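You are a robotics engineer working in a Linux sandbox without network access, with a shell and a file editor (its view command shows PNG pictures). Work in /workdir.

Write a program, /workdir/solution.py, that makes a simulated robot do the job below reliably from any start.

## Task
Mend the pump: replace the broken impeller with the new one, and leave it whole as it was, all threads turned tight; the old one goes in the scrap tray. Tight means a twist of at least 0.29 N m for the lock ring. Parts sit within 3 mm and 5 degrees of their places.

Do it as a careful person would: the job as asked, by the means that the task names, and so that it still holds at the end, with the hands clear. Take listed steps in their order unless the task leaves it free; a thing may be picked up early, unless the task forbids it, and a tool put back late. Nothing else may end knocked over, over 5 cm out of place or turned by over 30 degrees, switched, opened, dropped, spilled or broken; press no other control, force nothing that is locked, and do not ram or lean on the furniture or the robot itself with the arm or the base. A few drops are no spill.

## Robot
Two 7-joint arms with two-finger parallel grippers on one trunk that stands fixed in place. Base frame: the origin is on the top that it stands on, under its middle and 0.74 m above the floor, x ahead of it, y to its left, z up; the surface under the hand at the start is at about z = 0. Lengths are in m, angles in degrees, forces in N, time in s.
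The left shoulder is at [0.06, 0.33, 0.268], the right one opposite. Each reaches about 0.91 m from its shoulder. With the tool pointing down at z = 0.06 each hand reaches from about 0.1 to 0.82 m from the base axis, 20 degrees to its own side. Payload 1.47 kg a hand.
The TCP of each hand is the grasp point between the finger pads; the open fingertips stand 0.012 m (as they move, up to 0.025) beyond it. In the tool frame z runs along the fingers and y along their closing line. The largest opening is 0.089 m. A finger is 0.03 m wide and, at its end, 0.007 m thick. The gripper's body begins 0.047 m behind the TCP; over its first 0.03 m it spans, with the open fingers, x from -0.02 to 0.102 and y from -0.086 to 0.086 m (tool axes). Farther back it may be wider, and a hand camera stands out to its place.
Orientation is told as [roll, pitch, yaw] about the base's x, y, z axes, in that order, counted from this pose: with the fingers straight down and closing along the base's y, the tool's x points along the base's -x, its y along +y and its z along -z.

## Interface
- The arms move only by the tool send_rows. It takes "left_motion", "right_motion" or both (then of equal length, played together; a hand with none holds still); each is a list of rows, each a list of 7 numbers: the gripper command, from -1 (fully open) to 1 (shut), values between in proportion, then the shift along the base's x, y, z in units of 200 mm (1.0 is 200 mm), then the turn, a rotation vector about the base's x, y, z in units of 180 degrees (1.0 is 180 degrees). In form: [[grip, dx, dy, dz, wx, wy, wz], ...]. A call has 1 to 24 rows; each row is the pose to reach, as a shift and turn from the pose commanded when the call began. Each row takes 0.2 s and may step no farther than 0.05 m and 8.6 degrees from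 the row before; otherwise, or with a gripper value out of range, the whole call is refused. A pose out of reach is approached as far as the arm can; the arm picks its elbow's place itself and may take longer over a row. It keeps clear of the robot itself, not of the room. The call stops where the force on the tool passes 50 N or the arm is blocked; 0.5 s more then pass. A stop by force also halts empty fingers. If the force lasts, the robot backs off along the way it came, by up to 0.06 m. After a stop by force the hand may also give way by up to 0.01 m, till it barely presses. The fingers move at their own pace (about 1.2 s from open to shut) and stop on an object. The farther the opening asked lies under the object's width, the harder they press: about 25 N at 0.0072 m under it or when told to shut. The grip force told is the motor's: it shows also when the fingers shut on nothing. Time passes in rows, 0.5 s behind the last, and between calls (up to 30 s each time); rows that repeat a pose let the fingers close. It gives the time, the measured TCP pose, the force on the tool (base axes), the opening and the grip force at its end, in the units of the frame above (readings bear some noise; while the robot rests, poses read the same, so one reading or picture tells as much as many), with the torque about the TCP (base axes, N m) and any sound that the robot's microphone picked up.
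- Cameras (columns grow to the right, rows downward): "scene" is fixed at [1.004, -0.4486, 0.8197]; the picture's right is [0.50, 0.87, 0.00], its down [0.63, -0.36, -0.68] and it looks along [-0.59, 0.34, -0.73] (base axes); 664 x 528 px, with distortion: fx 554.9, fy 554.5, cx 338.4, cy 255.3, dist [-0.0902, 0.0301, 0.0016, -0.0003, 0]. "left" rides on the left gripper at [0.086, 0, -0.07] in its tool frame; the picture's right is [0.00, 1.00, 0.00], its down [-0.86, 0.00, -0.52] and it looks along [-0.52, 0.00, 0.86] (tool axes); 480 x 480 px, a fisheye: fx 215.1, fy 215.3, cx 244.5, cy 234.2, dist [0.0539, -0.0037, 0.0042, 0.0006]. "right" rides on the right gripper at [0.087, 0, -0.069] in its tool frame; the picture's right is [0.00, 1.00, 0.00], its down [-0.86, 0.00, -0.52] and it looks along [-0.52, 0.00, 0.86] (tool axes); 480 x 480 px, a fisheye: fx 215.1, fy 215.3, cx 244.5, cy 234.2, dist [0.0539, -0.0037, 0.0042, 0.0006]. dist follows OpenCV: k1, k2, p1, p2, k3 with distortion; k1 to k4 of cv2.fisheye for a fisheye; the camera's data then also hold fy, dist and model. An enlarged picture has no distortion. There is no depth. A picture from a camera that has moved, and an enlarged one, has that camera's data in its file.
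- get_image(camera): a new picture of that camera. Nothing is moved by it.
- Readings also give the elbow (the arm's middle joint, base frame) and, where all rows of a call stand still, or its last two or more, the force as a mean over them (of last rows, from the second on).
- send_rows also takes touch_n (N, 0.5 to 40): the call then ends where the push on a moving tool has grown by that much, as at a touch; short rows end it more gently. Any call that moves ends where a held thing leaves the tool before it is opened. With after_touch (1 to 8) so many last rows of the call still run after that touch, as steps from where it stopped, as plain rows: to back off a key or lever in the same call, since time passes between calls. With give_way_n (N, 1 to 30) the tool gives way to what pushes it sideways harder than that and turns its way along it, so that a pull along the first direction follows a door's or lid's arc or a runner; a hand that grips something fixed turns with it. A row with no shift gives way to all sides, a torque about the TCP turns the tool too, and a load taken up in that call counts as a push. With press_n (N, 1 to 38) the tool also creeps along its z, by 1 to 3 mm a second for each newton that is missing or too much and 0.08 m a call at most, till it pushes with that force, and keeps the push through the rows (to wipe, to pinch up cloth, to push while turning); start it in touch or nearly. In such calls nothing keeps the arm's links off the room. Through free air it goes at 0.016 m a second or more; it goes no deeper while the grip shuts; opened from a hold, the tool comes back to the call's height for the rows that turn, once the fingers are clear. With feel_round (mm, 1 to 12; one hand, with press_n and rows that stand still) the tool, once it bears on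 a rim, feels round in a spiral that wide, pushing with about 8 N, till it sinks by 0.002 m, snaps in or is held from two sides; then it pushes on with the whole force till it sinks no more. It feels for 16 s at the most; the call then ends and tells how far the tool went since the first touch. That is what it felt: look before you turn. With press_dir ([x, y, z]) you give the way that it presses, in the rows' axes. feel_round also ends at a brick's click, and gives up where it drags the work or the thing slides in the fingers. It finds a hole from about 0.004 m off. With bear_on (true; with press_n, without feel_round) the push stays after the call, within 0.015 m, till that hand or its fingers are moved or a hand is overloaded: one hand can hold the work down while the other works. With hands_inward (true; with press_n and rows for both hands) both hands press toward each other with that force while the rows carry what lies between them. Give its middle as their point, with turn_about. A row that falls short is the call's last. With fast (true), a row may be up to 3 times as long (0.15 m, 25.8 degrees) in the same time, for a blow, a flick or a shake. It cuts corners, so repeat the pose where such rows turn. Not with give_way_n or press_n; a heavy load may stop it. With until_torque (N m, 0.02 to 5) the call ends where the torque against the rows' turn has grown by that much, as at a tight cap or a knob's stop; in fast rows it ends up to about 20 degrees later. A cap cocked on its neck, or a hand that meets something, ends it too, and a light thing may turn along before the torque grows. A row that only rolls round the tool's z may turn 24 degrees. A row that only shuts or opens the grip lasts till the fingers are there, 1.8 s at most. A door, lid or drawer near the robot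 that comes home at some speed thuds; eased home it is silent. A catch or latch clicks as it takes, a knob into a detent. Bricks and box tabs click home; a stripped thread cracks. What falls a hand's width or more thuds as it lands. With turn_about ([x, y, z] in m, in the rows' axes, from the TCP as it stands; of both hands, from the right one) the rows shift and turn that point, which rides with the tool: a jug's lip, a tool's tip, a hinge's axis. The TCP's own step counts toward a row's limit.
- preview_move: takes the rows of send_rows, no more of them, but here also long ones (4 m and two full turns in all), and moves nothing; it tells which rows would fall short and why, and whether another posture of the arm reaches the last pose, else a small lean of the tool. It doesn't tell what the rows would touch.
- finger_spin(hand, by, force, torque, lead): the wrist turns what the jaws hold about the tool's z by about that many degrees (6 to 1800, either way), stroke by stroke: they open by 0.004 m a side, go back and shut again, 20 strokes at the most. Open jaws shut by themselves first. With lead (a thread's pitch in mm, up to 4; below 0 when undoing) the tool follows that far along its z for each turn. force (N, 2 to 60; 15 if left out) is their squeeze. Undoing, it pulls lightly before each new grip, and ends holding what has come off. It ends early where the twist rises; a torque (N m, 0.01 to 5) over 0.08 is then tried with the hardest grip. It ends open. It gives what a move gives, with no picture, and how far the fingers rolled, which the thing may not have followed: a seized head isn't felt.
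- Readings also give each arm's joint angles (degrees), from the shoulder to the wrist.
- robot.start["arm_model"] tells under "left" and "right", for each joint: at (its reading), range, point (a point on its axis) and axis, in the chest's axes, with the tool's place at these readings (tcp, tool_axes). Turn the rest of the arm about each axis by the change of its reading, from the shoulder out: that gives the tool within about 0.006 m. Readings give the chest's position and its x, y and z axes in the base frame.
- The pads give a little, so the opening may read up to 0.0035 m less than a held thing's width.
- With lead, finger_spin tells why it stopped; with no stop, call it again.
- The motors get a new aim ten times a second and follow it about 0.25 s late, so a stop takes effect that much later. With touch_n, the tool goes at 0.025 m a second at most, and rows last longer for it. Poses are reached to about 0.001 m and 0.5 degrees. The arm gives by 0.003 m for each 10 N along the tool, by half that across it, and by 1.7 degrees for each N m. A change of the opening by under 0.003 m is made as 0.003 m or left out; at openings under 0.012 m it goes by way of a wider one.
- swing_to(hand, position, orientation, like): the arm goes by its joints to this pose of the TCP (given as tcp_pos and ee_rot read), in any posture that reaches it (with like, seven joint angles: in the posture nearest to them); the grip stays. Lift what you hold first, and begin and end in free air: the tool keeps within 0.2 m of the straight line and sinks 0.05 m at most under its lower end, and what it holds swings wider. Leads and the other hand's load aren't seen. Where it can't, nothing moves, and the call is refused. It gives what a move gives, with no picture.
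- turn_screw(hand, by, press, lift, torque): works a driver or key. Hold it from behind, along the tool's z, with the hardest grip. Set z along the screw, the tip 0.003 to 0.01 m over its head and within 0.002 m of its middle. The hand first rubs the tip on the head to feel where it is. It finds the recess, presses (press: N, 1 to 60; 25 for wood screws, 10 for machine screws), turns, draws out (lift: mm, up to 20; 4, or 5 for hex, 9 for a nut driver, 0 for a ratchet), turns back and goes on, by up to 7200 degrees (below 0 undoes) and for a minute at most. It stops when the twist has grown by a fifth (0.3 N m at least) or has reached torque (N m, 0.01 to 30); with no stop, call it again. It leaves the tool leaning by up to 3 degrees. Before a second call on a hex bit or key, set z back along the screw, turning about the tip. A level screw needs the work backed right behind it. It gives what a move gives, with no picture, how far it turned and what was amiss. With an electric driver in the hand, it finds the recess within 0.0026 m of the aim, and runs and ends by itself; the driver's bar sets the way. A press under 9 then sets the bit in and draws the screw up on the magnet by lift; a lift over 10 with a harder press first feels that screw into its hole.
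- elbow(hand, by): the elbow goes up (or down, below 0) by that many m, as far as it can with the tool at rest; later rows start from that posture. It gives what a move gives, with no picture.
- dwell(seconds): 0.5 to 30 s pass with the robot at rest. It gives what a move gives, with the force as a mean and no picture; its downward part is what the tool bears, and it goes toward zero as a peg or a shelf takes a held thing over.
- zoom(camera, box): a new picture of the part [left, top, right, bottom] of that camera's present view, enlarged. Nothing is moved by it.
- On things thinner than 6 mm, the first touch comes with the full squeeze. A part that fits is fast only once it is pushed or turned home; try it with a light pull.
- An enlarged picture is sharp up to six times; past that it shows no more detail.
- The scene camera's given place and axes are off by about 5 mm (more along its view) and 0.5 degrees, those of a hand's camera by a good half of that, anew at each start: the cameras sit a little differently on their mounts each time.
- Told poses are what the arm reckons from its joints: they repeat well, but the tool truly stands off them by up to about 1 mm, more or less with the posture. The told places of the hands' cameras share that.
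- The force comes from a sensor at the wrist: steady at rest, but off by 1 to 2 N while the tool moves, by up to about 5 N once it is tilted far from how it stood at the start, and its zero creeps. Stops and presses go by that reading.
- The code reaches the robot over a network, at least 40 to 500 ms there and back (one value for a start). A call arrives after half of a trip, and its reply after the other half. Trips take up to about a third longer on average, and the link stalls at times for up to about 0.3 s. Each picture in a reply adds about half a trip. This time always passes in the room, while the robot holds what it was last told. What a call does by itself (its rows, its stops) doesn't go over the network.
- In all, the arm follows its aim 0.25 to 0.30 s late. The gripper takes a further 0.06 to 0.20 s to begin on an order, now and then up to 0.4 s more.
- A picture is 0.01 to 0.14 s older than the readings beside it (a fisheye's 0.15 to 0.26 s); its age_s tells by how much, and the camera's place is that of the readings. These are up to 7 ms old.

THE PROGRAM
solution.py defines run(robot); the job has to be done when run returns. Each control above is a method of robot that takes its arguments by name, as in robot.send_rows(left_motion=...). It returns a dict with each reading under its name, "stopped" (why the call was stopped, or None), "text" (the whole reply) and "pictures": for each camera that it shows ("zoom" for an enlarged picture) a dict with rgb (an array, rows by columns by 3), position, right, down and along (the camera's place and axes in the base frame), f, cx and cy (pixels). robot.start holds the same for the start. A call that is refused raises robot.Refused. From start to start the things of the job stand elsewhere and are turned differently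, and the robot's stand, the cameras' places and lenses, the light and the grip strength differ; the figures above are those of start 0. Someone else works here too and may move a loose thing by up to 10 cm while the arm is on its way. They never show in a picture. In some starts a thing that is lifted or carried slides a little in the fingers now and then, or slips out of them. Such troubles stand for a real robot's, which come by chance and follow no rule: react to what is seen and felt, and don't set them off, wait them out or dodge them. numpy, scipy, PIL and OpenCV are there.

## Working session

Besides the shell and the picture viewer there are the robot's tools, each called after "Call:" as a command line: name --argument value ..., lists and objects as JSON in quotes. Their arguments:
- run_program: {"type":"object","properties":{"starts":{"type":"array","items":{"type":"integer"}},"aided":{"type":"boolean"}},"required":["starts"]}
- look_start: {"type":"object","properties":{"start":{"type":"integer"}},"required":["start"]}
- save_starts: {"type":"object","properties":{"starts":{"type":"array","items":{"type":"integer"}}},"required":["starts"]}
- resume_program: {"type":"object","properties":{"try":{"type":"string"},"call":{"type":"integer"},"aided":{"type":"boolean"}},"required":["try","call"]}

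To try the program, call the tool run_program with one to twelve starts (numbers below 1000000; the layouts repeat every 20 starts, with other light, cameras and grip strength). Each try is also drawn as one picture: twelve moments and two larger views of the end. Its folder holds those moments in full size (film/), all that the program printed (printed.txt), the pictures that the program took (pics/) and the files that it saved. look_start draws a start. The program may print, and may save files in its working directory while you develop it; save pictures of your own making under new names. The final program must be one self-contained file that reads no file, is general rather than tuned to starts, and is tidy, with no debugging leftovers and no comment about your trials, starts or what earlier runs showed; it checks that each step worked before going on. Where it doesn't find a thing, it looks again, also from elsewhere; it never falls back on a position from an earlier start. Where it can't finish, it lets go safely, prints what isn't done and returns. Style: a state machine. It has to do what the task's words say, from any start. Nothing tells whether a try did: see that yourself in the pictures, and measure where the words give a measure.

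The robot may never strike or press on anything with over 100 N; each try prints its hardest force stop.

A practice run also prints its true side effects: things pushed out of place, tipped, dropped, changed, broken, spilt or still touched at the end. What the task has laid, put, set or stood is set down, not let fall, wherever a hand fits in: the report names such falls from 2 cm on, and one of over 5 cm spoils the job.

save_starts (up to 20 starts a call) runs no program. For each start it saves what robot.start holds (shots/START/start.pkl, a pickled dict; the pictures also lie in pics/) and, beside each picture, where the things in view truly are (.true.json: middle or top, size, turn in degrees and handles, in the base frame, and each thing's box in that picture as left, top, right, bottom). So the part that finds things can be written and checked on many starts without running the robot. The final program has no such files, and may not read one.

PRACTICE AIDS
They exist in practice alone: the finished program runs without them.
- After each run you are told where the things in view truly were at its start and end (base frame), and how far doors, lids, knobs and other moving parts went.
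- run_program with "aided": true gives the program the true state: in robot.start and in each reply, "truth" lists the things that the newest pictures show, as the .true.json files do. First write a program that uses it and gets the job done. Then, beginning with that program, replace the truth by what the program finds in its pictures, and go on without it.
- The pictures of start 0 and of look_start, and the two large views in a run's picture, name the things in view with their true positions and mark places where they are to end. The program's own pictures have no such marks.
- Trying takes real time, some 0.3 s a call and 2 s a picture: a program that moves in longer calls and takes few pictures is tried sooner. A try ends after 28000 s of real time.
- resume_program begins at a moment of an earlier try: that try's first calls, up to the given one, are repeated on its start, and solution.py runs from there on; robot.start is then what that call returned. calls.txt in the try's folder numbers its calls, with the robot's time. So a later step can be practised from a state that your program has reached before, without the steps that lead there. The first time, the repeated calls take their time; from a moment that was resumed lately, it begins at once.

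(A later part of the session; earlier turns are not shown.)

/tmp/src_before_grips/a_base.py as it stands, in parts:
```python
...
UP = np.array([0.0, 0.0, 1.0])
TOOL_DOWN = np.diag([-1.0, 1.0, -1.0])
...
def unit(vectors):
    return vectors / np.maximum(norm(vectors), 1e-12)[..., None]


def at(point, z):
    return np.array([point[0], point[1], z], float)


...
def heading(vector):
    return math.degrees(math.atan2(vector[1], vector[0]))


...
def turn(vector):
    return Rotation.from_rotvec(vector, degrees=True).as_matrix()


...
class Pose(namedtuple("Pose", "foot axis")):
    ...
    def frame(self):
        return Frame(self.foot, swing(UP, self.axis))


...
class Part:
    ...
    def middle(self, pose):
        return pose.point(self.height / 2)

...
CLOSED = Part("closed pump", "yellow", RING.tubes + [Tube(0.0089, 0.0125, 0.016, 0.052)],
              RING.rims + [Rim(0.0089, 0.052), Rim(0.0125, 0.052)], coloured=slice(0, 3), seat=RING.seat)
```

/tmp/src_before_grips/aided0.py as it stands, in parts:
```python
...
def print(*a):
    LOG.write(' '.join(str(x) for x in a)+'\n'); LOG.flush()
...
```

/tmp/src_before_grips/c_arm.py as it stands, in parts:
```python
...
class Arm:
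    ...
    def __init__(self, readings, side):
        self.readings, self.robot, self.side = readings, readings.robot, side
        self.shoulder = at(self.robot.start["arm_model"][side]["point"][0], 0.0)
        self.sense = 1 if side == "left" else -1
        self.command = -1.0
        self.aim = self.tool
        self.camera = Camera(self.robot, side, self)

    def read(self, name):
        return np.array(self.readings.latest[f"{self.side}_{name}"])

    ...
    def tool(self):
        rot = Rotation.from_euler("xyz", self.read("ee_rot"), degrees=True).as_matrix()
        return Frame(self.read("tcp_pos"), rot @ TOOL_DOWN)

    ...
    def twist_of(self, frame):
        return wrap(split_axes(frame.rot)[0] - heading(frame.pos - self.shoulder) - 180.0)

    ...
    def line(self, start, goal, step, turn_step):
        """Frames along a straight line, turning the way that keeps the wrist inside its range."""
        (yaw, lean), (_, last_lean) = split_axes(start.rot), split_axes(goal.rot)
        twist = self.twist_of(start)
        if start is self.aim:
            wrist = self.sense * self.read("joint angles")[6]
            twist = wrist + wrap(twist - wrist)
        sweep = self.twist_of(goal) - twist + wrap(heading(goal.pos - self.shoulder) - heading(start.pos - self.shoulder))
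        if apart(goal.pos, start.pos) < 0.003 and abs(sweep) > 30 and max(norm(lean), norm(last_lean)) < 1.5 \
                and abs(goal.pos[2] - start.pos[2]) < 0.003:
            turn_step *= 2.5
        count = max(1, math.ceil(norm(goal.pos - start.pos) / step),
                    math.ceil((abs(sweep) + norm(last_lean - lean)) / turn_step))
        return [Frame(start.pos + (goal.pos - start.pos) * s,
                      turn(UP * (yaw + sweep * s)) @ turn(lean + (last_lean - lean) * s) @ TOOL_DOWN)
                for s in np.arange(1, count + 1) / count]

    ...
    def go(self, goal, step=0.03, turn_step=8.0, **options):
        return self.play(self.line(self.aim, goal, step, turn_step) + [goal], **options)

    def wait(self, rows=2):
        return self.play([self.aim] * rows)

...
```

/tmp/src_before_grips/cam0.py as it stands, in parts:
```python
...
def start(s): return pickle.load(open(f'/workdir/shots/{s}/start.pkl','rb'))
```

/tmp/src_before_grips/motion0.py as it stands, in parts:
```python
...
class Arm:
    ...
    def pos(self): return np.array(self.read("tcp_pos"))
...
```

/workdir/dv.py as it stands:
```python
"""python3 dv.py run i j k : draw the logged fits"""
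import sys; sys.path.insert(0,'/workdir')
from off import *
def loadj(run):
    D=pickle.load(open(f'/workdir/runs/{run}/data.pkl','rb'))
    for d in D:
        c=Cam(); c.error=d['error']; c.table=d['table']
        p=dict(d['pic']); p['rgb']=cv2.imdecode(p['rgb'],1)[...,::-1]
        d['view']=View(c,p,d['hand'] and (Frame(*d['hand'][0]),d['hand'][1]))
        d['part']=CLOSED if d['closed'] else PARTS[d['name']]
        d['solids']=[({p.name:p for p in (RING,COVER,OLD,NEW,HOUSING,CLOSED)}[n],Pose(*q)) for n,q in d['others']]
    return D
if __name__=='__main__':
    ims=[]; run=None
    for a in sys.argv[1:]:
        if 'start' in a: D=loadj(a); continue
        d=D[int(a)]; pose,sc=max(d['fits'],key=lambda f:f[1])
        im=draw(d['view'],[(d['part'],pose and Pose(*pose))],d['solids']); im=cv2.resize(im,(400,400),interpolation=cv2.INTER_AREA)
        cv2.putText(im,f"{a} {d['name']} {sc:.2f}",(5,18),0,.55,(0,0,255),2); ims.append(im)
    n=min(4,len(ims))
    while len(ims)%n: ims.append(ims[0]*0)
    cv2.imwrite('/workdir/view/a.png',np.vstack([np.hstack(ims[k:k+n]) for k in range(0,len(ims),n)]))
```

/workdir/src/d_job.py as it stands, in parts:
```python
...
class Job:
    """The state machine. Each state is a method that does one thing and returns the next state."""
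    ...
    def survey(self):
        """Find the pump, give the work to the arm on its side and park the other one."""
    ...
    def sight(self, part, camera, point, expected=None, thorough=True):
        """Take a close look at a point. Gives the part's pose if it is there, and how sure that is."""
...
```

```bash
cd /workdir && awk '/^ 64[45]\.[0-9] GRASP/,0' runs/027_start0/log.txt | grep -v "foot" | cut -c1-230 | awk 'NR<45'; echo ...; tail -22 runs/027_start0/log.txt | cut -c1-250; grep -c preview runs/027_start0/log.txt
```

```text
 644.8 GRASP [1] right tcp [ 553.6 -322.4  330.2] tw 0 gap 0.0425
    easiest 2 (np.float64(0.1), np.float64(0.0)) first 4.52 max 391.5
    choose_grip right (0, -30, -50, 0, 0)
    fit#48 lock ring right n1 sc 0.91 mid [ 554.2 -323.1   10.1] tilt 179.8 ERR [-0.8 -0.1  0.1] ttilt 180 (0.2s)
    fit#49 lock ring right n1 sc 0.89 mid [ 554.3 -323.1   10.2] tilt 179.8 ERR [-0.7 -0.1  0.2] ttilt 180 (0.4s)
 679.6 LIFT [1] right tcp [ 543.4 -317.1   27.8] tw -31 gap 0.0572
 685.8 INSPECT [1] right tcp [ 544.  -316.6  190.4] tw -31 gap 0.0572 held [ 2.2 -0.1 14.4] ang 130.1
    fit#50 lock ring right n1 sc 0.85 mid [ 554.6 -323.6  172.4] tilt 179.7 ERR [-0.4 -0.6  0.4] ttilt 180 (0.2s)
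    measure_grip True [ 2.3  0.7 14.6] 129.8
 686.9 SET_DOWN [1] right tcp [ 544.  -316.8  190.1] tw -31 gap 0.0572 held [ 2.3  0.7 14.6] ang 129.8
    easiest 11 (0.47, np.float64(0.0)) first 22.32 max 351.8
      ! 691.5 [0.5181, -0.2752, 0.1897] [0.3, -0.7, -0.4] [0.12, 0.03, -0.02] ['heard: thud']
   DROP lock ring [ 518.2 -275.   189.7]
   EXC Slipped  ['set_down:984', 'travel:1589']
 693.9 RECOVER [1] right tcp [ 518.2 -275.   189.7] tw -30 gap 0.0 held [ 2.3  0.7 14.6] ang 129.8
 696.8 BACK_OFF [1] right tcp [ 518.2 -275.   189.7] tw -30 gap 0.0
 699.1 LOCATE [1] right tcp [ 518.2 -275.   189.6] tw -30 gap 0.0756
    fit#51 lock ring right n1 sc 0.71 mid [ 498.7 -281.3    6.8] tilt 0.7 ERR [-2.3  0.7 -3.2] ttilt 180 (0.3s)
 700.2 GRASP [1] right tcp [ 518.2 -275.   189.6] tw -30 gap 0.0756
    easiest 0 (np.float64(0.0), np.float64(0.0)) first 0.0 max 136.7
    choose_grip right (0, 0, 0, 0, 0)
    fit#52 lock ring right n1 sc 0.44 mid [ 498.7 -282.7    3.6] tilt 3.8 ERR [-2.3 -0.7 -6.4] ttilt 180 (0.3s)
 714.8 BACK_OFF [1] right tcp [ 498.8 -281.3   44.6] tw -0 gap 0.0756
 718.9 LOCATE [1] right tcp [ 497.9 -281.6  190.2] tw -0 gap 0.0756
    fit#53 lock ring right n1 sc 0.70 mid [ 499.5 -282.     8. ] tilt 0.5 ERR [-1.5 -0.  -2. ] ttilt 180 (0.2s)
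 720.1 GRASP [1] right tcp [ 498.  -281.4  190.1] tw -0 gap 0.0756
    easiest 1 (np.float64(0.1), np.float64(0.0)) first 0.0 max 138.2
    choose_grip right (0, 30, 0, 0, 0)
    fit#54 lock ring right n1 sc 0.57 mid [ 500.6 -282.6    9.6] tilt 1.1 ERR [-0.4 -0.6 -0.4] ttilt 180 (0.3s)
    fit#55 lock ring right n1 sc 0.66 mid [ 501.4 -281.8   11.1] tilt 1.5 ERR [0.4 0.2 1.1] ttilt 180 (0.2s)
 749.3 LIFT [1] right tcp [ 500.3 -282.3   23.9] tw 30 gap 0.0569
 755.7 INSPECT [1] right tcp [ 500.5 -283.2  190. ] tw 30 gap 0.0569 held [ 1.5  0.1 22.8] ang 1.6
    fit#56 lock ring right n1 sc 0.55 mid [ 501.3 -282.1  176.9] tilt 1.8 ERR [ 0.3 -0.1  0.9] ttilt 180 (0.2s)
    fit#56 lock ring right n25 sc 0.55 mid [ 501.3 -282.1  176.9] tilt 1.8 ERR [ 0.3 -0.1  0.9] ttilt 180 (0.6s)
    measure_grip True [ 1.6 -0.5 22.8] 1.6
 756.8 INSERT [1] right tcp [ 500.5 -283.2  189.7] tw 30 gap 0.0569 held [ 1.6 -0.5 22.8] ang 1.6
    fit#57 lock ring right n1 sc 0.54 mid [549.7 -75.5 154. ] tilt 1.2 ERR [-0.3  0.5  2. ] ttilt 179 (0.2s)
    fit#57 lock ring right n25 sc 0.54 mid [549.7 -75.5 154. ] tilt 1.2 ERR [-0.3  0.5  2. ] ttilt 179 (0.6s)
    measure_grip True [ 2.1 -0.5 22.5] 2.0
      ! 784.4 [0.5488, -0.0765, 0.1196] [0.3, -0.3, 0.3] [0.05, 0.08, 0.0] ["stopped in row 3 (right hand): the force on the tool changed by as much as was asked; the commanded pose now lies on the row's line, as far along as t"]
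      ! 801.9 [0.5489, -0.0728, 0.1188] [-0.1, -0.7, 5.8] [0.15, 0.12, -0.01] ['the right tool went since the first touch: [-0.0003, 0.0037, -0.0005]']
      ! 803.3 [0.5491, -0.0733, 0.1189] [0.3, -0.8, 0.7] [0.09, 0.05, -0.01] ["stopped in row 3 (right hand): the force on the tool changed by as much as was asked; the commanded pose now lies on the row's line, as far along as t"
 806.0 INSERT [1] right tcp [549.4 -73.7 165.9] tw 0 gap 0.0569 held [ 2.1 -0.5 22.5] ang 2.0
    fit#58 lock ring right n1 sc 0.58 mid [549.4 -74.9 152.9] tilt 1.6 ERR [0.4 0.1 0.9] ttilt 179 (0.2s)
...
      preview: right hand would fall short: row 3, 4, 5 (row 3: joint 1, 5 at its end (1 is at the shoulder); short by 0.061 m and 30.0 degrees; another po
      preview: right hand would fall short: row 4, 5, 6 (row 4: joint 1, 5 at its end (1 is at the shoulder); short by 0.003 m and 12.0 degrees; another po
      preview: right hand would fall short: row 2, 3, 4 (row 2: joint 1, 5 at its end (1 is at the shoulder); short by 0.058 m and 22.0 degrees; another po
      preview: right hand would fall short: row 4, 5, 6 (row 4: joint 1, 5 at its end (1 is at the shoulder); short by 0.001 m and 5.0 degrees; another pos
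      preview: right hand would fall short: row 4, 5, 6 (row 4: joint 1, 5 at its end (1 is at the shoulder); short by 0.002 m and 8.0 degrees; another pos
      preview: right hand would fall short: row 3, 4, 5 (row 3: joint 1, 5 at its end (1 is at the shoulder); short by 0.075 m and 37.0 degrees; another po
      preview: right hand would fall short: row 5, 6 (row 5: joint 1, 5 at its end (1 is at the shoulder); short by 0.019 m and 42.0 degrees; another postu
      preview: right hand would fall short: row 4, 5, 6 (row 4: joint 1, 5 at its end (1 is at the shoulder); short by 0.015 m and 23.0 degrees; another po
      preview: right hand would fall short: row 2, 3, 4, 5 (row 2: joint 1, 5 at its end (1 is at the shoulder); short by 0.01 m and 4.0 degrees; another p
      preview: right hand would fall short: row 4, 5, 6 (row 4: joint 1, 5 at its end (1 is at the shoulder); short by 0.008 m and 15.0 degrees; another po
      preview: right hand would fall short: row 4, 5, 6 (row 4: joint 1, 5 at its end (1 is at the shoulder); short by 0.011 m and 19.0 degrees; another po
      preview: right hand would fall short: row 4, 5, 6 (row 4: joint 1, 5 at its end (1 is at the shoulder); short by 0.005 m and 12.0 degrees; another po
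      preview: right hand would fall short: row 4, 5, 6 (row 4: joint 1, 5 at its end (1 is at the shoulder); short by 0.005 m and 8.0 degrees; another pos
      preview: right hand would fall short: row 4, 5, 6 (row 4: joint 1, 5 at its end (1 is at the shoulder); short by 0.009 m and 15.0 degrees; another po
      preview: right hand would fall short: row 4, 5, 6 (row 4: joint 1, 5 at its end (1 is at the shoulder); short by 0.003 m and 8.0 degrees; another pos
      preview: right hand would fall short: row 4, 5, 6 (row 4: joint 1, 5 at its end (1 is at the shoulder); short by 0.011 m and 16.0 degrees; another po
      preview: right hand would fall short: row 4, 5, 6, 7 (row 4: joint 1, 5 at its end (1 is at the shoulder); short by 0.023 m and 25.0 degrees; another
      preview: right hand would fall short: row 4, 5, 6 (row 4: joint 1, 5 at its end (1 is at the shoulder); short by 0.003 m and 6.0 degrees; another pos
      preview: right hand would fall short: row 5, 6 (row 5: joint 1, 5 at its end (1 is at the shoulder); short by 0.024 m and 43.0 degrees; another postu
      preview: right hand would fall short: row 4, 5, 6, 7 (row 4: joint 1, 5 at its end (1 is at the shoulder); short by 0.006 m and 9.0 degrees; another 
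    easiest None False first 21.95 max 212.1
   EXC Stuck there is no free spot on the table within reach ['set_down:982']
333
```

View /workdir/runs/027_start9/film.png

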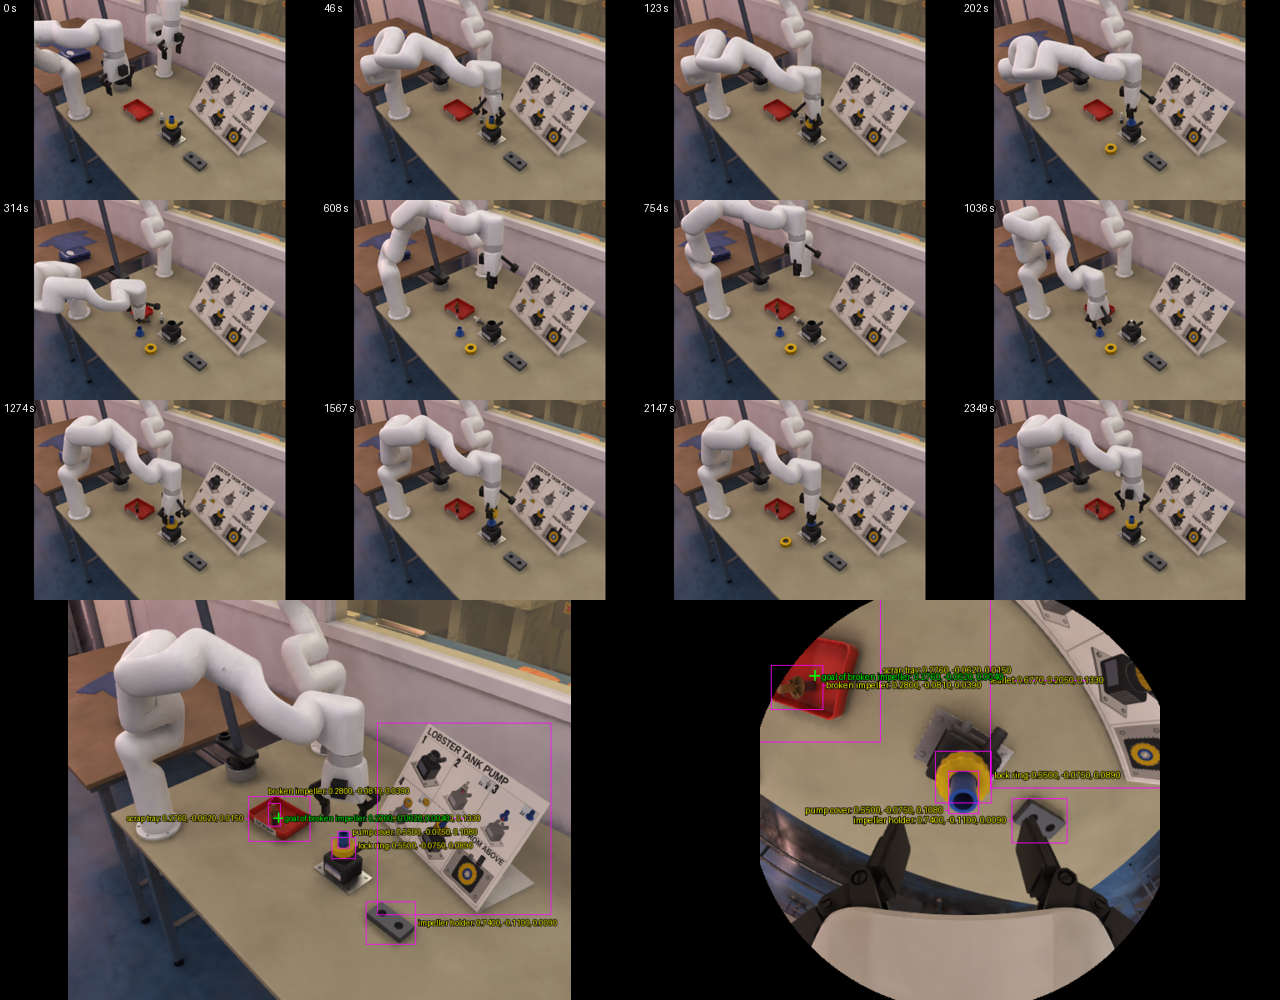

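View /workdir/runs/027_start0/film.png

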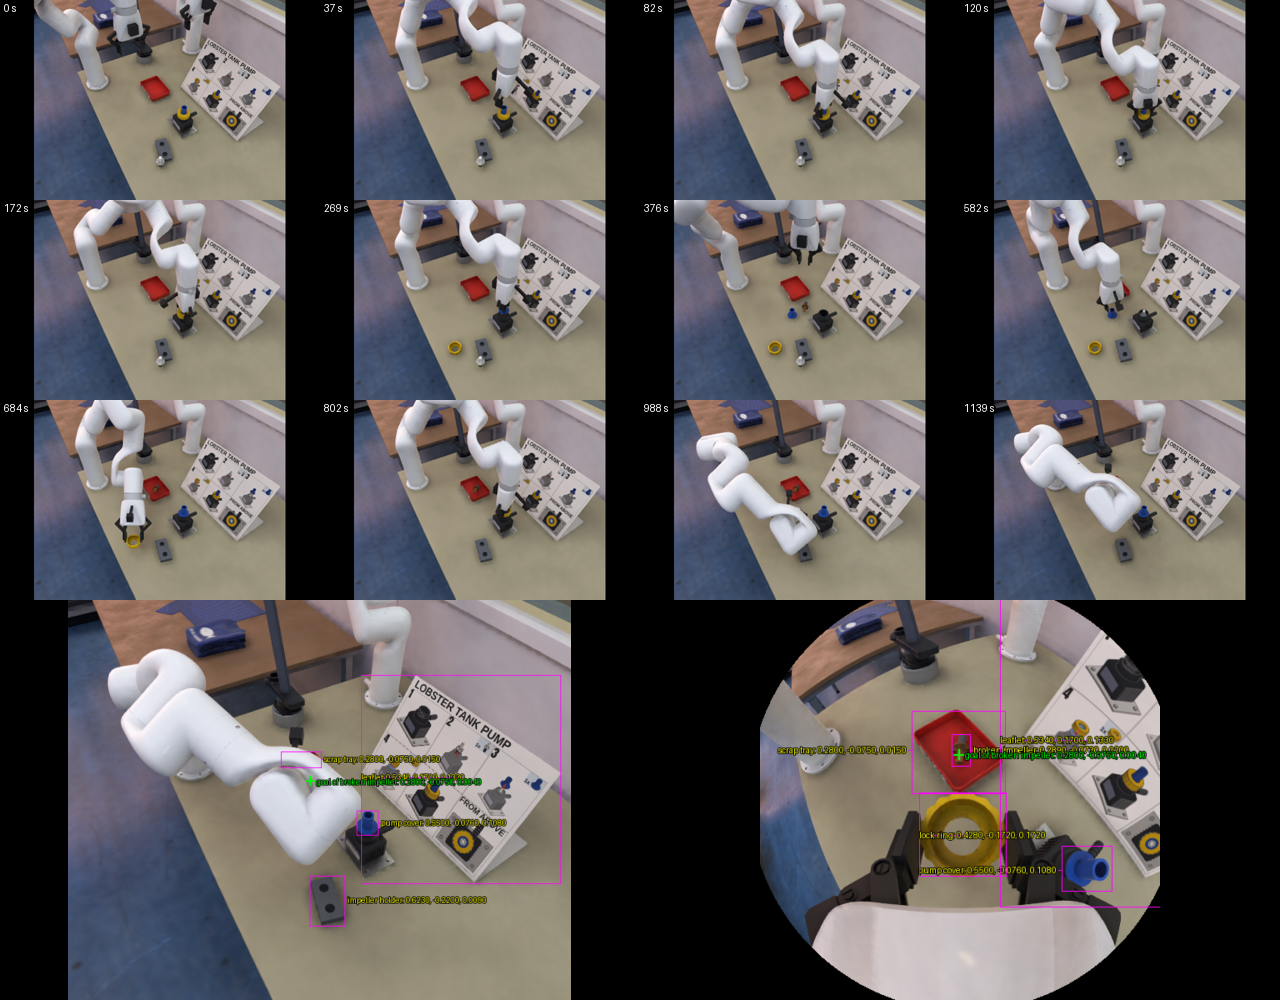

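```bash
cd /workdir && cat > /tmp/exp.py <<'EOF'

def run(robot):
    np.set_printoptions(precision=1, suppress=True, linewidth=200)
    job = Job(robot); job.survey(); arm = job.arm; pump = at(job.known[CLOSED].foot, 0)
    for k in ('range','axis','at'): print(k, np.round(robot.start['arm_model'][arm.side][k],2).tolist())
    def show(t): print(f"{t:22s} t {arm.readings.latest['t']:.1f}", arm.tool.pos*1000, 'bear', round(heading(arm.tool.pos-arm.shoulder)), 'tw', round(arm.twist_of(arm.tool)), arm.read('joint angles'), arm.read('elbow')*1000)
    def elbow():
        r = arm.readings.latest = robot.elbow(hand=arm.side, by=0.3); print('   ', r['stopped'], r['text'][:160].replace('\n',' | ')); show('elbow')
    def err():
        arm.go(arm.frame(at(pump,.19))); arm.wait(2)
        f = job.sight(CLOSED, arm.camera, CLOSED.middle(job.known[CLOSED]), job.known[CLOSED]); print('      seen', f.pose.foot*1000); arm.go(arm.frame(at(pump,.33)))
    show('start'); arm.go(arm.frame(at(pump,.33))); show('over pump'); err(); elbow(); err(); show('after')
    spot = arm.shoulder + turn(UP*-20*arm.sense*-1) @ unit(pump-arm.shoulder)*0.40
    for tw, le in ((120,-50),(-120,-50),(90,30)):
        print(arm.go(arm.frame(at(spot,.33),tw,le))); show(f'{tw} {le}')
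        print(arm.go(arm.frame(at(pump,.33)))); show('back'); err(); elbow(); err()
    near = arm.shoulder + unit(pump-arm.shoulder)*0.22
    print(arm.go(arm.frame(at(near,.33)))); show('near'); elbow(); print(arm.go(arm.frame(at(pump,.33)))); show('back'); err()
    for like in ([0,0,0,80,0,80,0],):
        f = arm.frame(at(pump,.4)); like[0] = -arm.sense*heading(pump-arm.shoulder)
        e = Rotation.from_matrix(f.rot @ TOOL_DOWN).as_euler('xyz', degrees=True)
        try:
            r = arm.readings.latest = robot.swing_to(hand=arm.side, position=f.pos.tolist(), orientation=e.tolist(), like=like); print(r['text'][:200]); arm.aim = arm.tool; show('swung'); err()
        except robot.Refused as x: print('refused', x)
EOF
cat src/a_base.py src/b_vision.py src/c_arm.py src/d_job.py /tmp/exp.py > solution.py
```

```text
(no output)
```

Call:
run_program --starts '[9,3]' --aided true

```text
start 9: the program ran to its end; ended at 116 s after 73 calls; force stops 0; side effects: none; picture: runs/028_start9/film.png
truly, at the start (base frame, m): new impeller middle [0.439, -0.04, 0.035], turned -122.0 degrees; pump cover middle [0.55, -0.075, 0.108], turned 0.0 degrees; lock ring middle [0.55, -0.075, 0.089], turned 0.0 degrees; pump scrap top [0.28, -0.075, 0.004], turned 0.0 degrees; scrap tray middle [0.28, -0.075, 0.015], turned 0.0 degrees; leaflet middle [0.677, 0.205, 0.133], turned -14.0 degrees
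truly, at the end (base frame, m): new impeller middle [0.439, -0.04, 0.035], turned -122.0 degrees; pump cover middle [0.55, -0.075, 0.108], turned 0.0 degrees; lock ring middle [0.55, -0.075, 0.089], turned 0.0 degrees; broken impeller middle [0.55, -0.075, 0.075], turned 0.0 degrees; pump scrap top [0.28, -0.075, 0.004], turned 0.0 degrees; impeller holder middle [0.74, -0.11, 0.009], turned 0.0 degrees; leaflet middle [0.677, 0.205, 0.133], turned -14.0 degrees; scrap tray middle [0.28, -0.075, 0.015], turned 0.0 degrees
eft_wrist_force: [0.3, 0.6, 0.0] | left_wrist_torque: [-0.02, 0.06, -0.01] | left_fi
elbow                  t 43.6 [549.7 -75.2 329.1] bear 27 tw 0 [ 56.6  18.  -36.3  81.   10.5  84.5  -6.7] [ 157.9 -238.1  534. ]
      seen [551.4 -72.3  78.9]
None
-120 -50               t 56.0 [ 457.  -277.5  329.9] bear 8 tw -120 [ 57.4  13.2 -34.   94.2 -28.1 110.6 132.6] [ 144.1 -253.9  543. ]
None
back                   t 62.3 [549.2 -74.8 329.7] bear 28 tw 0 [ 59.4  18.4 -39.8  81.3  11.9  84.4  -7.7] [ 155.  -234.9  532.8]
      seen [551.5 -72.2  78.8]
    None t: 69.2 | left_tcp_pos: [0.4598, 0.3626, 0.72] | left_ee_rot: [-0.4, 69.7, -175.6] | left_wrist_force: [0.2, 0.5, 0.1] | left_wrist_torque: [-0.01, 0.06, 0.02] | left_fin
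elbow                  t 69.2 [549.3 -75.2 330. ] bear 28 tw 0 [ 58.4  18.4 -38.6  80.9  11.4  84.7  -7.4] [ 157. -235.  533.]
      seen [551.7 -72.1  78.7]
None
90 30                  t 78.6 [ 456.3 -277.7  329.5] bear 8 tw 90 [ 63.5 -14.1 -34.2 114.8 -35.3  90.5 -62.6] [  73.  -369.1  563. ]
None
back                   t 82.1 [549.7 -75.6 330.3] bear 27 tw 0 [ 60.5  18.8 -41.6  81.   12.6  84.8  -8.3] [ 155. -232.  533.]
      seen [551.6 -72.1  78.7]
    None t: 89.0 | left_tcp_pos: [0.4598, 0.3626, 0.72] | left_ee_rot: [-0.4, 69.7, -175.6] | left_wrist_force: [-0.1, 0.3, 0.1] | left_wrist_torque: [0.0, 0.06, 0.04] | left_fing
elbow                  t 89.0 [549.3 -75.9 330.1] bear 27 tw 0 [ 59.9  18.5 -40.6  81.1  12.1  84.7  -8.1] [ 155.  -233.9  533.1]
      seen [551.6 -72.1  78.7]
None
near                   t 98.2 [ 255.1 -228.5  329.4] bear 27 tw 0 [ 60.8 -56.  -18.5 139.7 -15.1  94.6  21.2] [ -31. -526.  473.]
    None t: 99.5 | left_tcp_pos: [0.4598, 0.3626, 0.7201] | left_ee_rot: [-0.4, 69.7, -175.6] | left_wrist_force: [0.0, 0.2, 0.1] | left_wrist_torque: [0.01, 0.07, 0.05] | left_fi
elbow                  t 99.5 [ 255.4 -228.5  329.7] bear 27 tw 0 [ 39.  -52.   -6.7 140.2  -5.2  91.6   7. ] [ -91.  -459.9  489.9]
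None
back                   t 102.8 [549.9 -75.8 329.6] bear 27 tw 0 [ 37.1  15.4 -11.8  81.1   3.2  83.8  -2.3] [ 168. -262.  537.]
      seen [551.8 -72.3  78.8]
t: 109.9
left_tcp_pos: [0.4598, 0.3626, 0.72]
left_ee_rot: [-0.4, 69.7, -175.6]
left_wrist_force: [0.1, 0.4, 0.1]
left_wrist_torque: [-0.02, 0.07, 0.02]
left_finger_gap: 0.0887
left_finger_force: 0.1

swung                  t 109.9 [549.1 -75.2 399.9] bear 28 tw 0 [27.5 18.9 -0.1 64.2  0.1 96.9 -0.2] [ 188.  -263.   527.7]
      seen [551.5 -72.5  78.9]

start 3: the program ran to its end; ended at 112 s after 74 calls; force stops 0; side effects: none; picture: runs/028_start3/film.png
truly, at the start (base frame, m): new impeller middle [0.34, 0.059, 0.035], turned 92.0 degrees; pump cover middle [0.275, 0.15, 0.108], turned -90.0 degrees; lock ring middle [0.275, 0.15, 0.089], turned -90.0 degrees; pump scrap top [0.275, 0.42, 0.004], turned -90.0 degrees; scrap tray middle [0.275, 0.42, 0.015], turned -90.0 degrees; leaflet middle [0.54, 0.147, 0.133], turned -75.0 degrees; impeller holder middle [0.24, -0.04, 0.009], turned -90.0 degrees
truly, at the end (base frame, m): new impeller middle [0.34, 0.059, 0.035], turned 92.0 degrees; pump cover middle [0.275, 0.15, 0.108], turned -90.0 degrees; lock ring middle [0.275, 0.15, 0.089], turned -90.0 degrees; broken impeller middle [0.275, 0.15, 0.075], turned -90.0 degrees; pump scrap top [0.275, 0.42, 0.004], turned -90.0 degrees; leaflet middle [0.54, 0.147, 0.133], turned -75.0 degrees; impeller holder middle [0.24, -0.04, 0.009], turned -90.0 degrees; scrap tray middle [0.275, 0.42, 0.015], turned -90.0 degrees
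eft_wrist_force: [0.1, 0.1, -0.1] | left_wrist_torque: [-0.01, 0.01, -0.01] | left_fi
elbow                  t 47.6 [271.9 149.5 330.2] bear -40 tw 0 [ 29.5 -39.9   7.4 134.1   4.8  85.5  -5.5] [-72.1 397.1 526.1]
      seen [276.5 148.4  77. ]
None
-120 -50               t 57.8 [435.1 190.4 330.6] bear -20 tw -120 [  54.7   24.2  -68.3   91.1   45.1  125.6 -150.8] [178.9 246.1 527.1]
None
back                   t 62.5 [271.7 149.5 329.9] bear -40 tw 0 [ 31.4 -39.7   6.2 134.1   3.9  85.5  -4.5] [-67.9 402.2 527.2]
      seen [276.3 148.4  77.4]
    None t: 69.0 | left_tcp_pos: [0.2719, 0.1499, 0.3302] | left_ee_rot: [-0.1, -0.1, 139.6] | left_wrist_force: [0.0, 0.0, -0.3] | left_wrist_torque: [0.0, -0.01, -0.01] | left_f
elbow                  t 69.0 [271.9 149.9 330.2] bear -40 tw 0 [ 32.  -39.6   5.7 134.    3.6  85.6  -4.3] [-67.  403.1 527. ]
      seen [276.2 148.4  77.5]
None
90 30                  t 79.0 [434.8 190.7 330.3] bear -20 tw 90 [  5.5 -11.6  -1.6 115.5  28.2  85.9  69.1] [ 53.1 332.  566. ]
None
back                   t 83.4 [272.  149.7 329.9] bear -40 tw 0 [ 31.7 -39.8   5.9 134.2   3.9  85.3  -4.4] [-67.9 403.  527. ]
      seen [276.4 148.3  77.3]
    None t: 89.9 | left_tcp_pos: [0.2723, 0.1497, 0.3304] | left_ee_rot: [0.0, 0.1, 139.7] | left_wrist_force: [-0.1, 0.2, -0.3] | left_wrist_torque: [-0.03, -0.02, -0.01] | left_
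elbow                  t 89.9 [272.3 149.7 330.4] bear -40 tw 0 [ 31.  -39.8   6.3 134.1   4.1  85.5  -4.8] [-69.  400.9 526.8]
      seen [276.4 148.3  77.2]
None
near                   t 96.7 [227.3 187.8 330.2] bear -40 tw 0 [ 32.2 -52.    4.7 140.3   3.8  91.5  -5.1] [-110.   432.   489.9]
    None t: 97.6 | left_tcp_pos: [0.2276, 0.1877, 0.3303] | left_ee_rot: [0.0, 0.1, 139.7] | left_wrist_force: [-0.2, 0.4, -0.4] | left_wrist_torque: [-0.06, -0.03, -0.01] | left_
elbow                  t 97.6 [227.6 187.7 330.3] bear -40 tw 0 [ 32.2 -51.9   4.7 140.2   3.8  91.5  -5.1] [-110.   432.   489.9]
None
back                   t 98.8 [272.5 149.6 329.7] bear -40 tw 0 [ 31.5 -39.6   6.  134.1   3.9  85.4  -4.5] [-68.1 401.9 527. ]
      seen [276.3 148.3  77.3]
t: 105.7
left_tcp_pos: [0.2719, 0.1493, 0.3996]
left_ee_rot: [0.0, 0.2, 139.9]
left_wrist_force: [0.0, 0.2, -0.3]
left_wrist_torque: [-0.03, -0.01, -0.01]
left_finger_gap: 0.0888
left_finger_force: 0.
swung                  t 105.7 [271.9 149.3 399.6] bear -40 tw 0 [  7.7 -39.9  19.3 120.2  12.4  97.6 -15.6] [-90.8 333.1 525. ]
      seen [276.5 148.4  77.3]
```

```bash
cd /workdir && grep -v "None t:\|^None" runs/028_start9/printed.txt | head -16 | cut -c1-220; grep -v "None t:\|^None" runs/028_start3/printed.txt | head -16 | cut -c1-220; grep -n "elbow" runs/028_start9/calls.txt
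```

```text
range [[-175.0, 175.0], [-116.0, 118.0], [-175.0, 175.0], [-3.0, 181.0], [-175.0, 175.0], [-95.0, 178.0], [-175.0, 175.0]]
axis [[0.0, 0.0, 1.0], [-1.0, 0.04, 0.0], [-0.03, -0.71, 0.7], [-0.58, 0.58, 0.57], [0.73, 0.69, 0.03], [-0.69, 0.73, 0.0], [-0.0, 0.0, -1.0]]
at [87.54, -45.6, -53.04, 119.34, -34.7, 91.81, -136.5]
start                  t 9.3 [ 426.5 -264.8  323.1] bear 10 tw 170 [  87.5  -45.6  -53.   119.3  -34.7   91.8 -136.5] [  94.  -518.8  496.1]
over pump              t 14.1 [549.3 -75.8 329.4] bear 27 tw 0 [ 76.8  28.4 -67.8  80.2  25.9  88.5 -16.5] [ 142.9 -187.9  516. ]
      seen [551.3 -71.8  78.8]
elbow                  t 21.4 [549.4 -75.3 329.7] bear 27 tw 0 [ 61.5  19.2 -42.8  80.9  12.8  84.9  -8.4] [ 155.1 -229.8  531.9]
      seen [551.4 -72.   78.7]
after                  t 27.4 [549.3 -75.4 329.9] bear 27 tw 0 [ 58.5  18.3 -38.6  81.   11.2  84.6  -7.3] [ 156.1 -236.   533. ]
120 -50                t 32.0 [ 456.5 -277.6  329.4] bear 8 tw 120 [ 105.   -34.7  -97.8   96.    10.3  102.8 -114.1] [ 155.2 -483.1  505.1]
back                   t 36.7 [549.6 -75.6 329.8] bear 27 tw 0 [ 57.1  18.1 -37.   80.9  10.8  84.7  -6.8] [ 158.  -237.1  533.1]
      seen [551.5 -72.4  78.8]
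elbow                  t 43.6 [549.7 -75.2 329.1] bear 27 tw 0 [ 56.6  18.  -36.3  81.   10.5  84.5  -6.7] [ 157.9 -238.1  534. ]
      seen [551.4 -72.3  78.9]
-120 -50               t 56.0 [ 457.  -277.5  329.9] bear 8 tw -120 [ 57.4  13.2 -34.   94.2 -28.1 110.6 132.6] [ 144.1 -253.9  543. ]
back                   t 62.3 [549.2 -74.8 329.7] bear 28 tw 0 [ 59.4  18.4 -39.8  81.3  11.9  84.4  -7.7] [ 155.  -234.9  532.8]
range [[-175.0, 175.0], [-116.0, 118.0], [-175.0, 175.0], [-3.0, 181.0], [-175.0, 175.0], [-95.0, 178.0], [-175.0, 175.0]]
axis [[0.0, 0.0, -1.0], [-0.74, 0.68, 0.0], [0.43, 0.46, -0.78], [-0.48, 0.84, 0.24], [-0.87, -0.5, 0.02], [-0.5, 0.87, -0.0], [0.0, 0.0, 1.0]]
at [-47.3, -39.03, 22.33, 127.77, 13.86, 89.15, 150.19]
start                  t 9.5 [348.5 401.  349.2] bear 14 tw 166 [-47.3 -39.   22.3 127.8  13.9  89.1 150.2] [-25.1 208.9 526.1]
over pump              t 16.5 [271.9 149.5 330.4] bear -40 tw 0 [ 27.5 -39.9   8.8 133.9   5.6  85.8  -6.7] [-74.9 390.8 526.1]
      seen [276.3 148.4  77.4]
elbow                  t 23.0 [271.9 149.7 329.6] bear -40 tw 0 [ 27.2 -40.    8.9 134.1   5.7  85.7  -6.8] [-76.1 391.  525.9]
      seen [276.2 148.4  77.3]
after                  t 28.6 [271.7 149.7 330.1] bear -40 tw 0 [ 27.  -40.1   9.1 134.    5.8  85.8  -6.9] [-76.1 390.  525.7]
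120 -50                t 34.8 [434.9 191.  330.4] bear -20 tw 120 [-76.  -38.5  94.2  96.3  -7.3 102.1 111.1] [ 66.  138.1 495. ]
back                   t 41.1 [272.  150.  329.8] bear -40 tw 0 [ 29.9 -39.9   7.3 134.1   4.4  85.5  -5.1] [-72.  398.2 526. ]
      seen [276.4 148.4  77.2]
elbow                  t 47.6 [271.9 149.5 330.2] bear -40 tw 0 [ 29.5 -39.9   7.4 134.1   4.8  85.5  -5.5] [-72.1 397.1 526.1]
      seen [276.5 148.4  77. ]
-120 -50               t 57.8 [435.1 190.4 330.6] bear -20 tw -120 [  54.7   24.2  -68.3   91.1   45.1  125.6 -150.8] [178.9 246.1 527.1]
back                   t 62.5 [271.7 149.5 329.9] bear -40 tw 0 [ 31.4 -39.7   6.2 134.1   3.9  85.5  -4.5] [-67.9 402.2 527.2]
13:13 21.4 s elbow
26:26 43.6 s elbow
41:41 69.2 s elbow
54:54 89.0 s elbow
61:61 99.5 s elbow
```

```bash
cd /workdir && python3 dv.py 027_start2 134 145 80 106 027_start9 48 60 84 91 027_start1 35 41 76 86; cat /tmp/t5.py; grep -h calibrated runs/02[1-7]*/log.txt | awk '{print $2}' | sort | head -3
```

```text
import sys; sys.path.insert(0,'/workdir')
import os; os.chdir('/workdir')
from off import *
import glob, json, time, tr
def views(run, upto):
    D=pickle.load(open(f'runs/{run}/data.pkl','rb')); out=[]
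    main=D[-1]['cam']
    for f in sorted(glob.glob(f'runs/{run}/pics/*.png')):
        b=os.path.basename(f); n=int(b[:3]); cam=b[4:-4]
        if cam not in('left','right') or n>upto: continue
        p=json.load(open(f[:-4]+'.json')); p['rgb']=cv2.imread(f)[...,::-1]
        c=Cam(); c.error=np.zeros(6)
        v=View(c,p,None)
        mount=np.array([[0,1,0],[-.86,0,-.52],[-.52,0,.86]]).T
        rot=v.told.rot@mount.T; v.hand=(Frame(v.told.pos-rot@[.086,0,-.07],rot),.05)
        if n==0:
            g=table_grid(0.0, 0.006, (0.35, 0.0), (0.25, 0.35)); T[cam]=Camera.commonest(v.sample(v.smooth,v.project(g))[v.shows(g)])
        c.table=T[cam]; out.append(v)
    return out
ims=[]
for run,upto in [a.split(':') for a in sys.argv[1:]]:
    T={}; R=Room(); R.middle=at(tr.truth(int(run.split("start")[1])%20)["lock ring"]["centre"],0); t=time.time(); V=views(run,int(upto))
    for v in V: R.add(v)
    t1=time.time(); R.clearance(np.zeros((1,3))); print(run,len(V),t1-t,time.time()-t1)
    top=R.top
    im=cv2.applyColorMap((np.minimum(top,40)*255/40).astype(np.uint8),cv2.COLORMAP_JET); im[top==0]=255
    im=cv2.resize(im,None,fx=3,fy=3,interpolation=cv2.INTER_NEAREST)
    l=tr.truth(int(run.split('start')[1])%20).get('leaflet')
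    if l:
        r=turn(UP*l['yaw']); c=[at(l['centre'],0)+r@[sx*.21,sy*.0965,0] for sx,sy in((1,1),(1,-1),(-1,-1),(-1,1))]
        cv2.polylines(im,[np.array([((q-R.ground[0,0])/R.STEP*3)[[1,0]] for q in c]).astype(np.int32)],True,(0,255,0),1)
    im=im[::-1,::-1].copy(); cv2.putText(im,f'{run} {len(V)}',(5,15),0,.5,(255,255,255),1); ims.append(im)
while len(ims)%3: ims.append(ims[0]*0)
cv2.imwrite('view/a.png',np.vstack([np.hstack(ims[k:k+3]) for k in range(0,len(ims),3)]))
0.88
0.89
0.9
```

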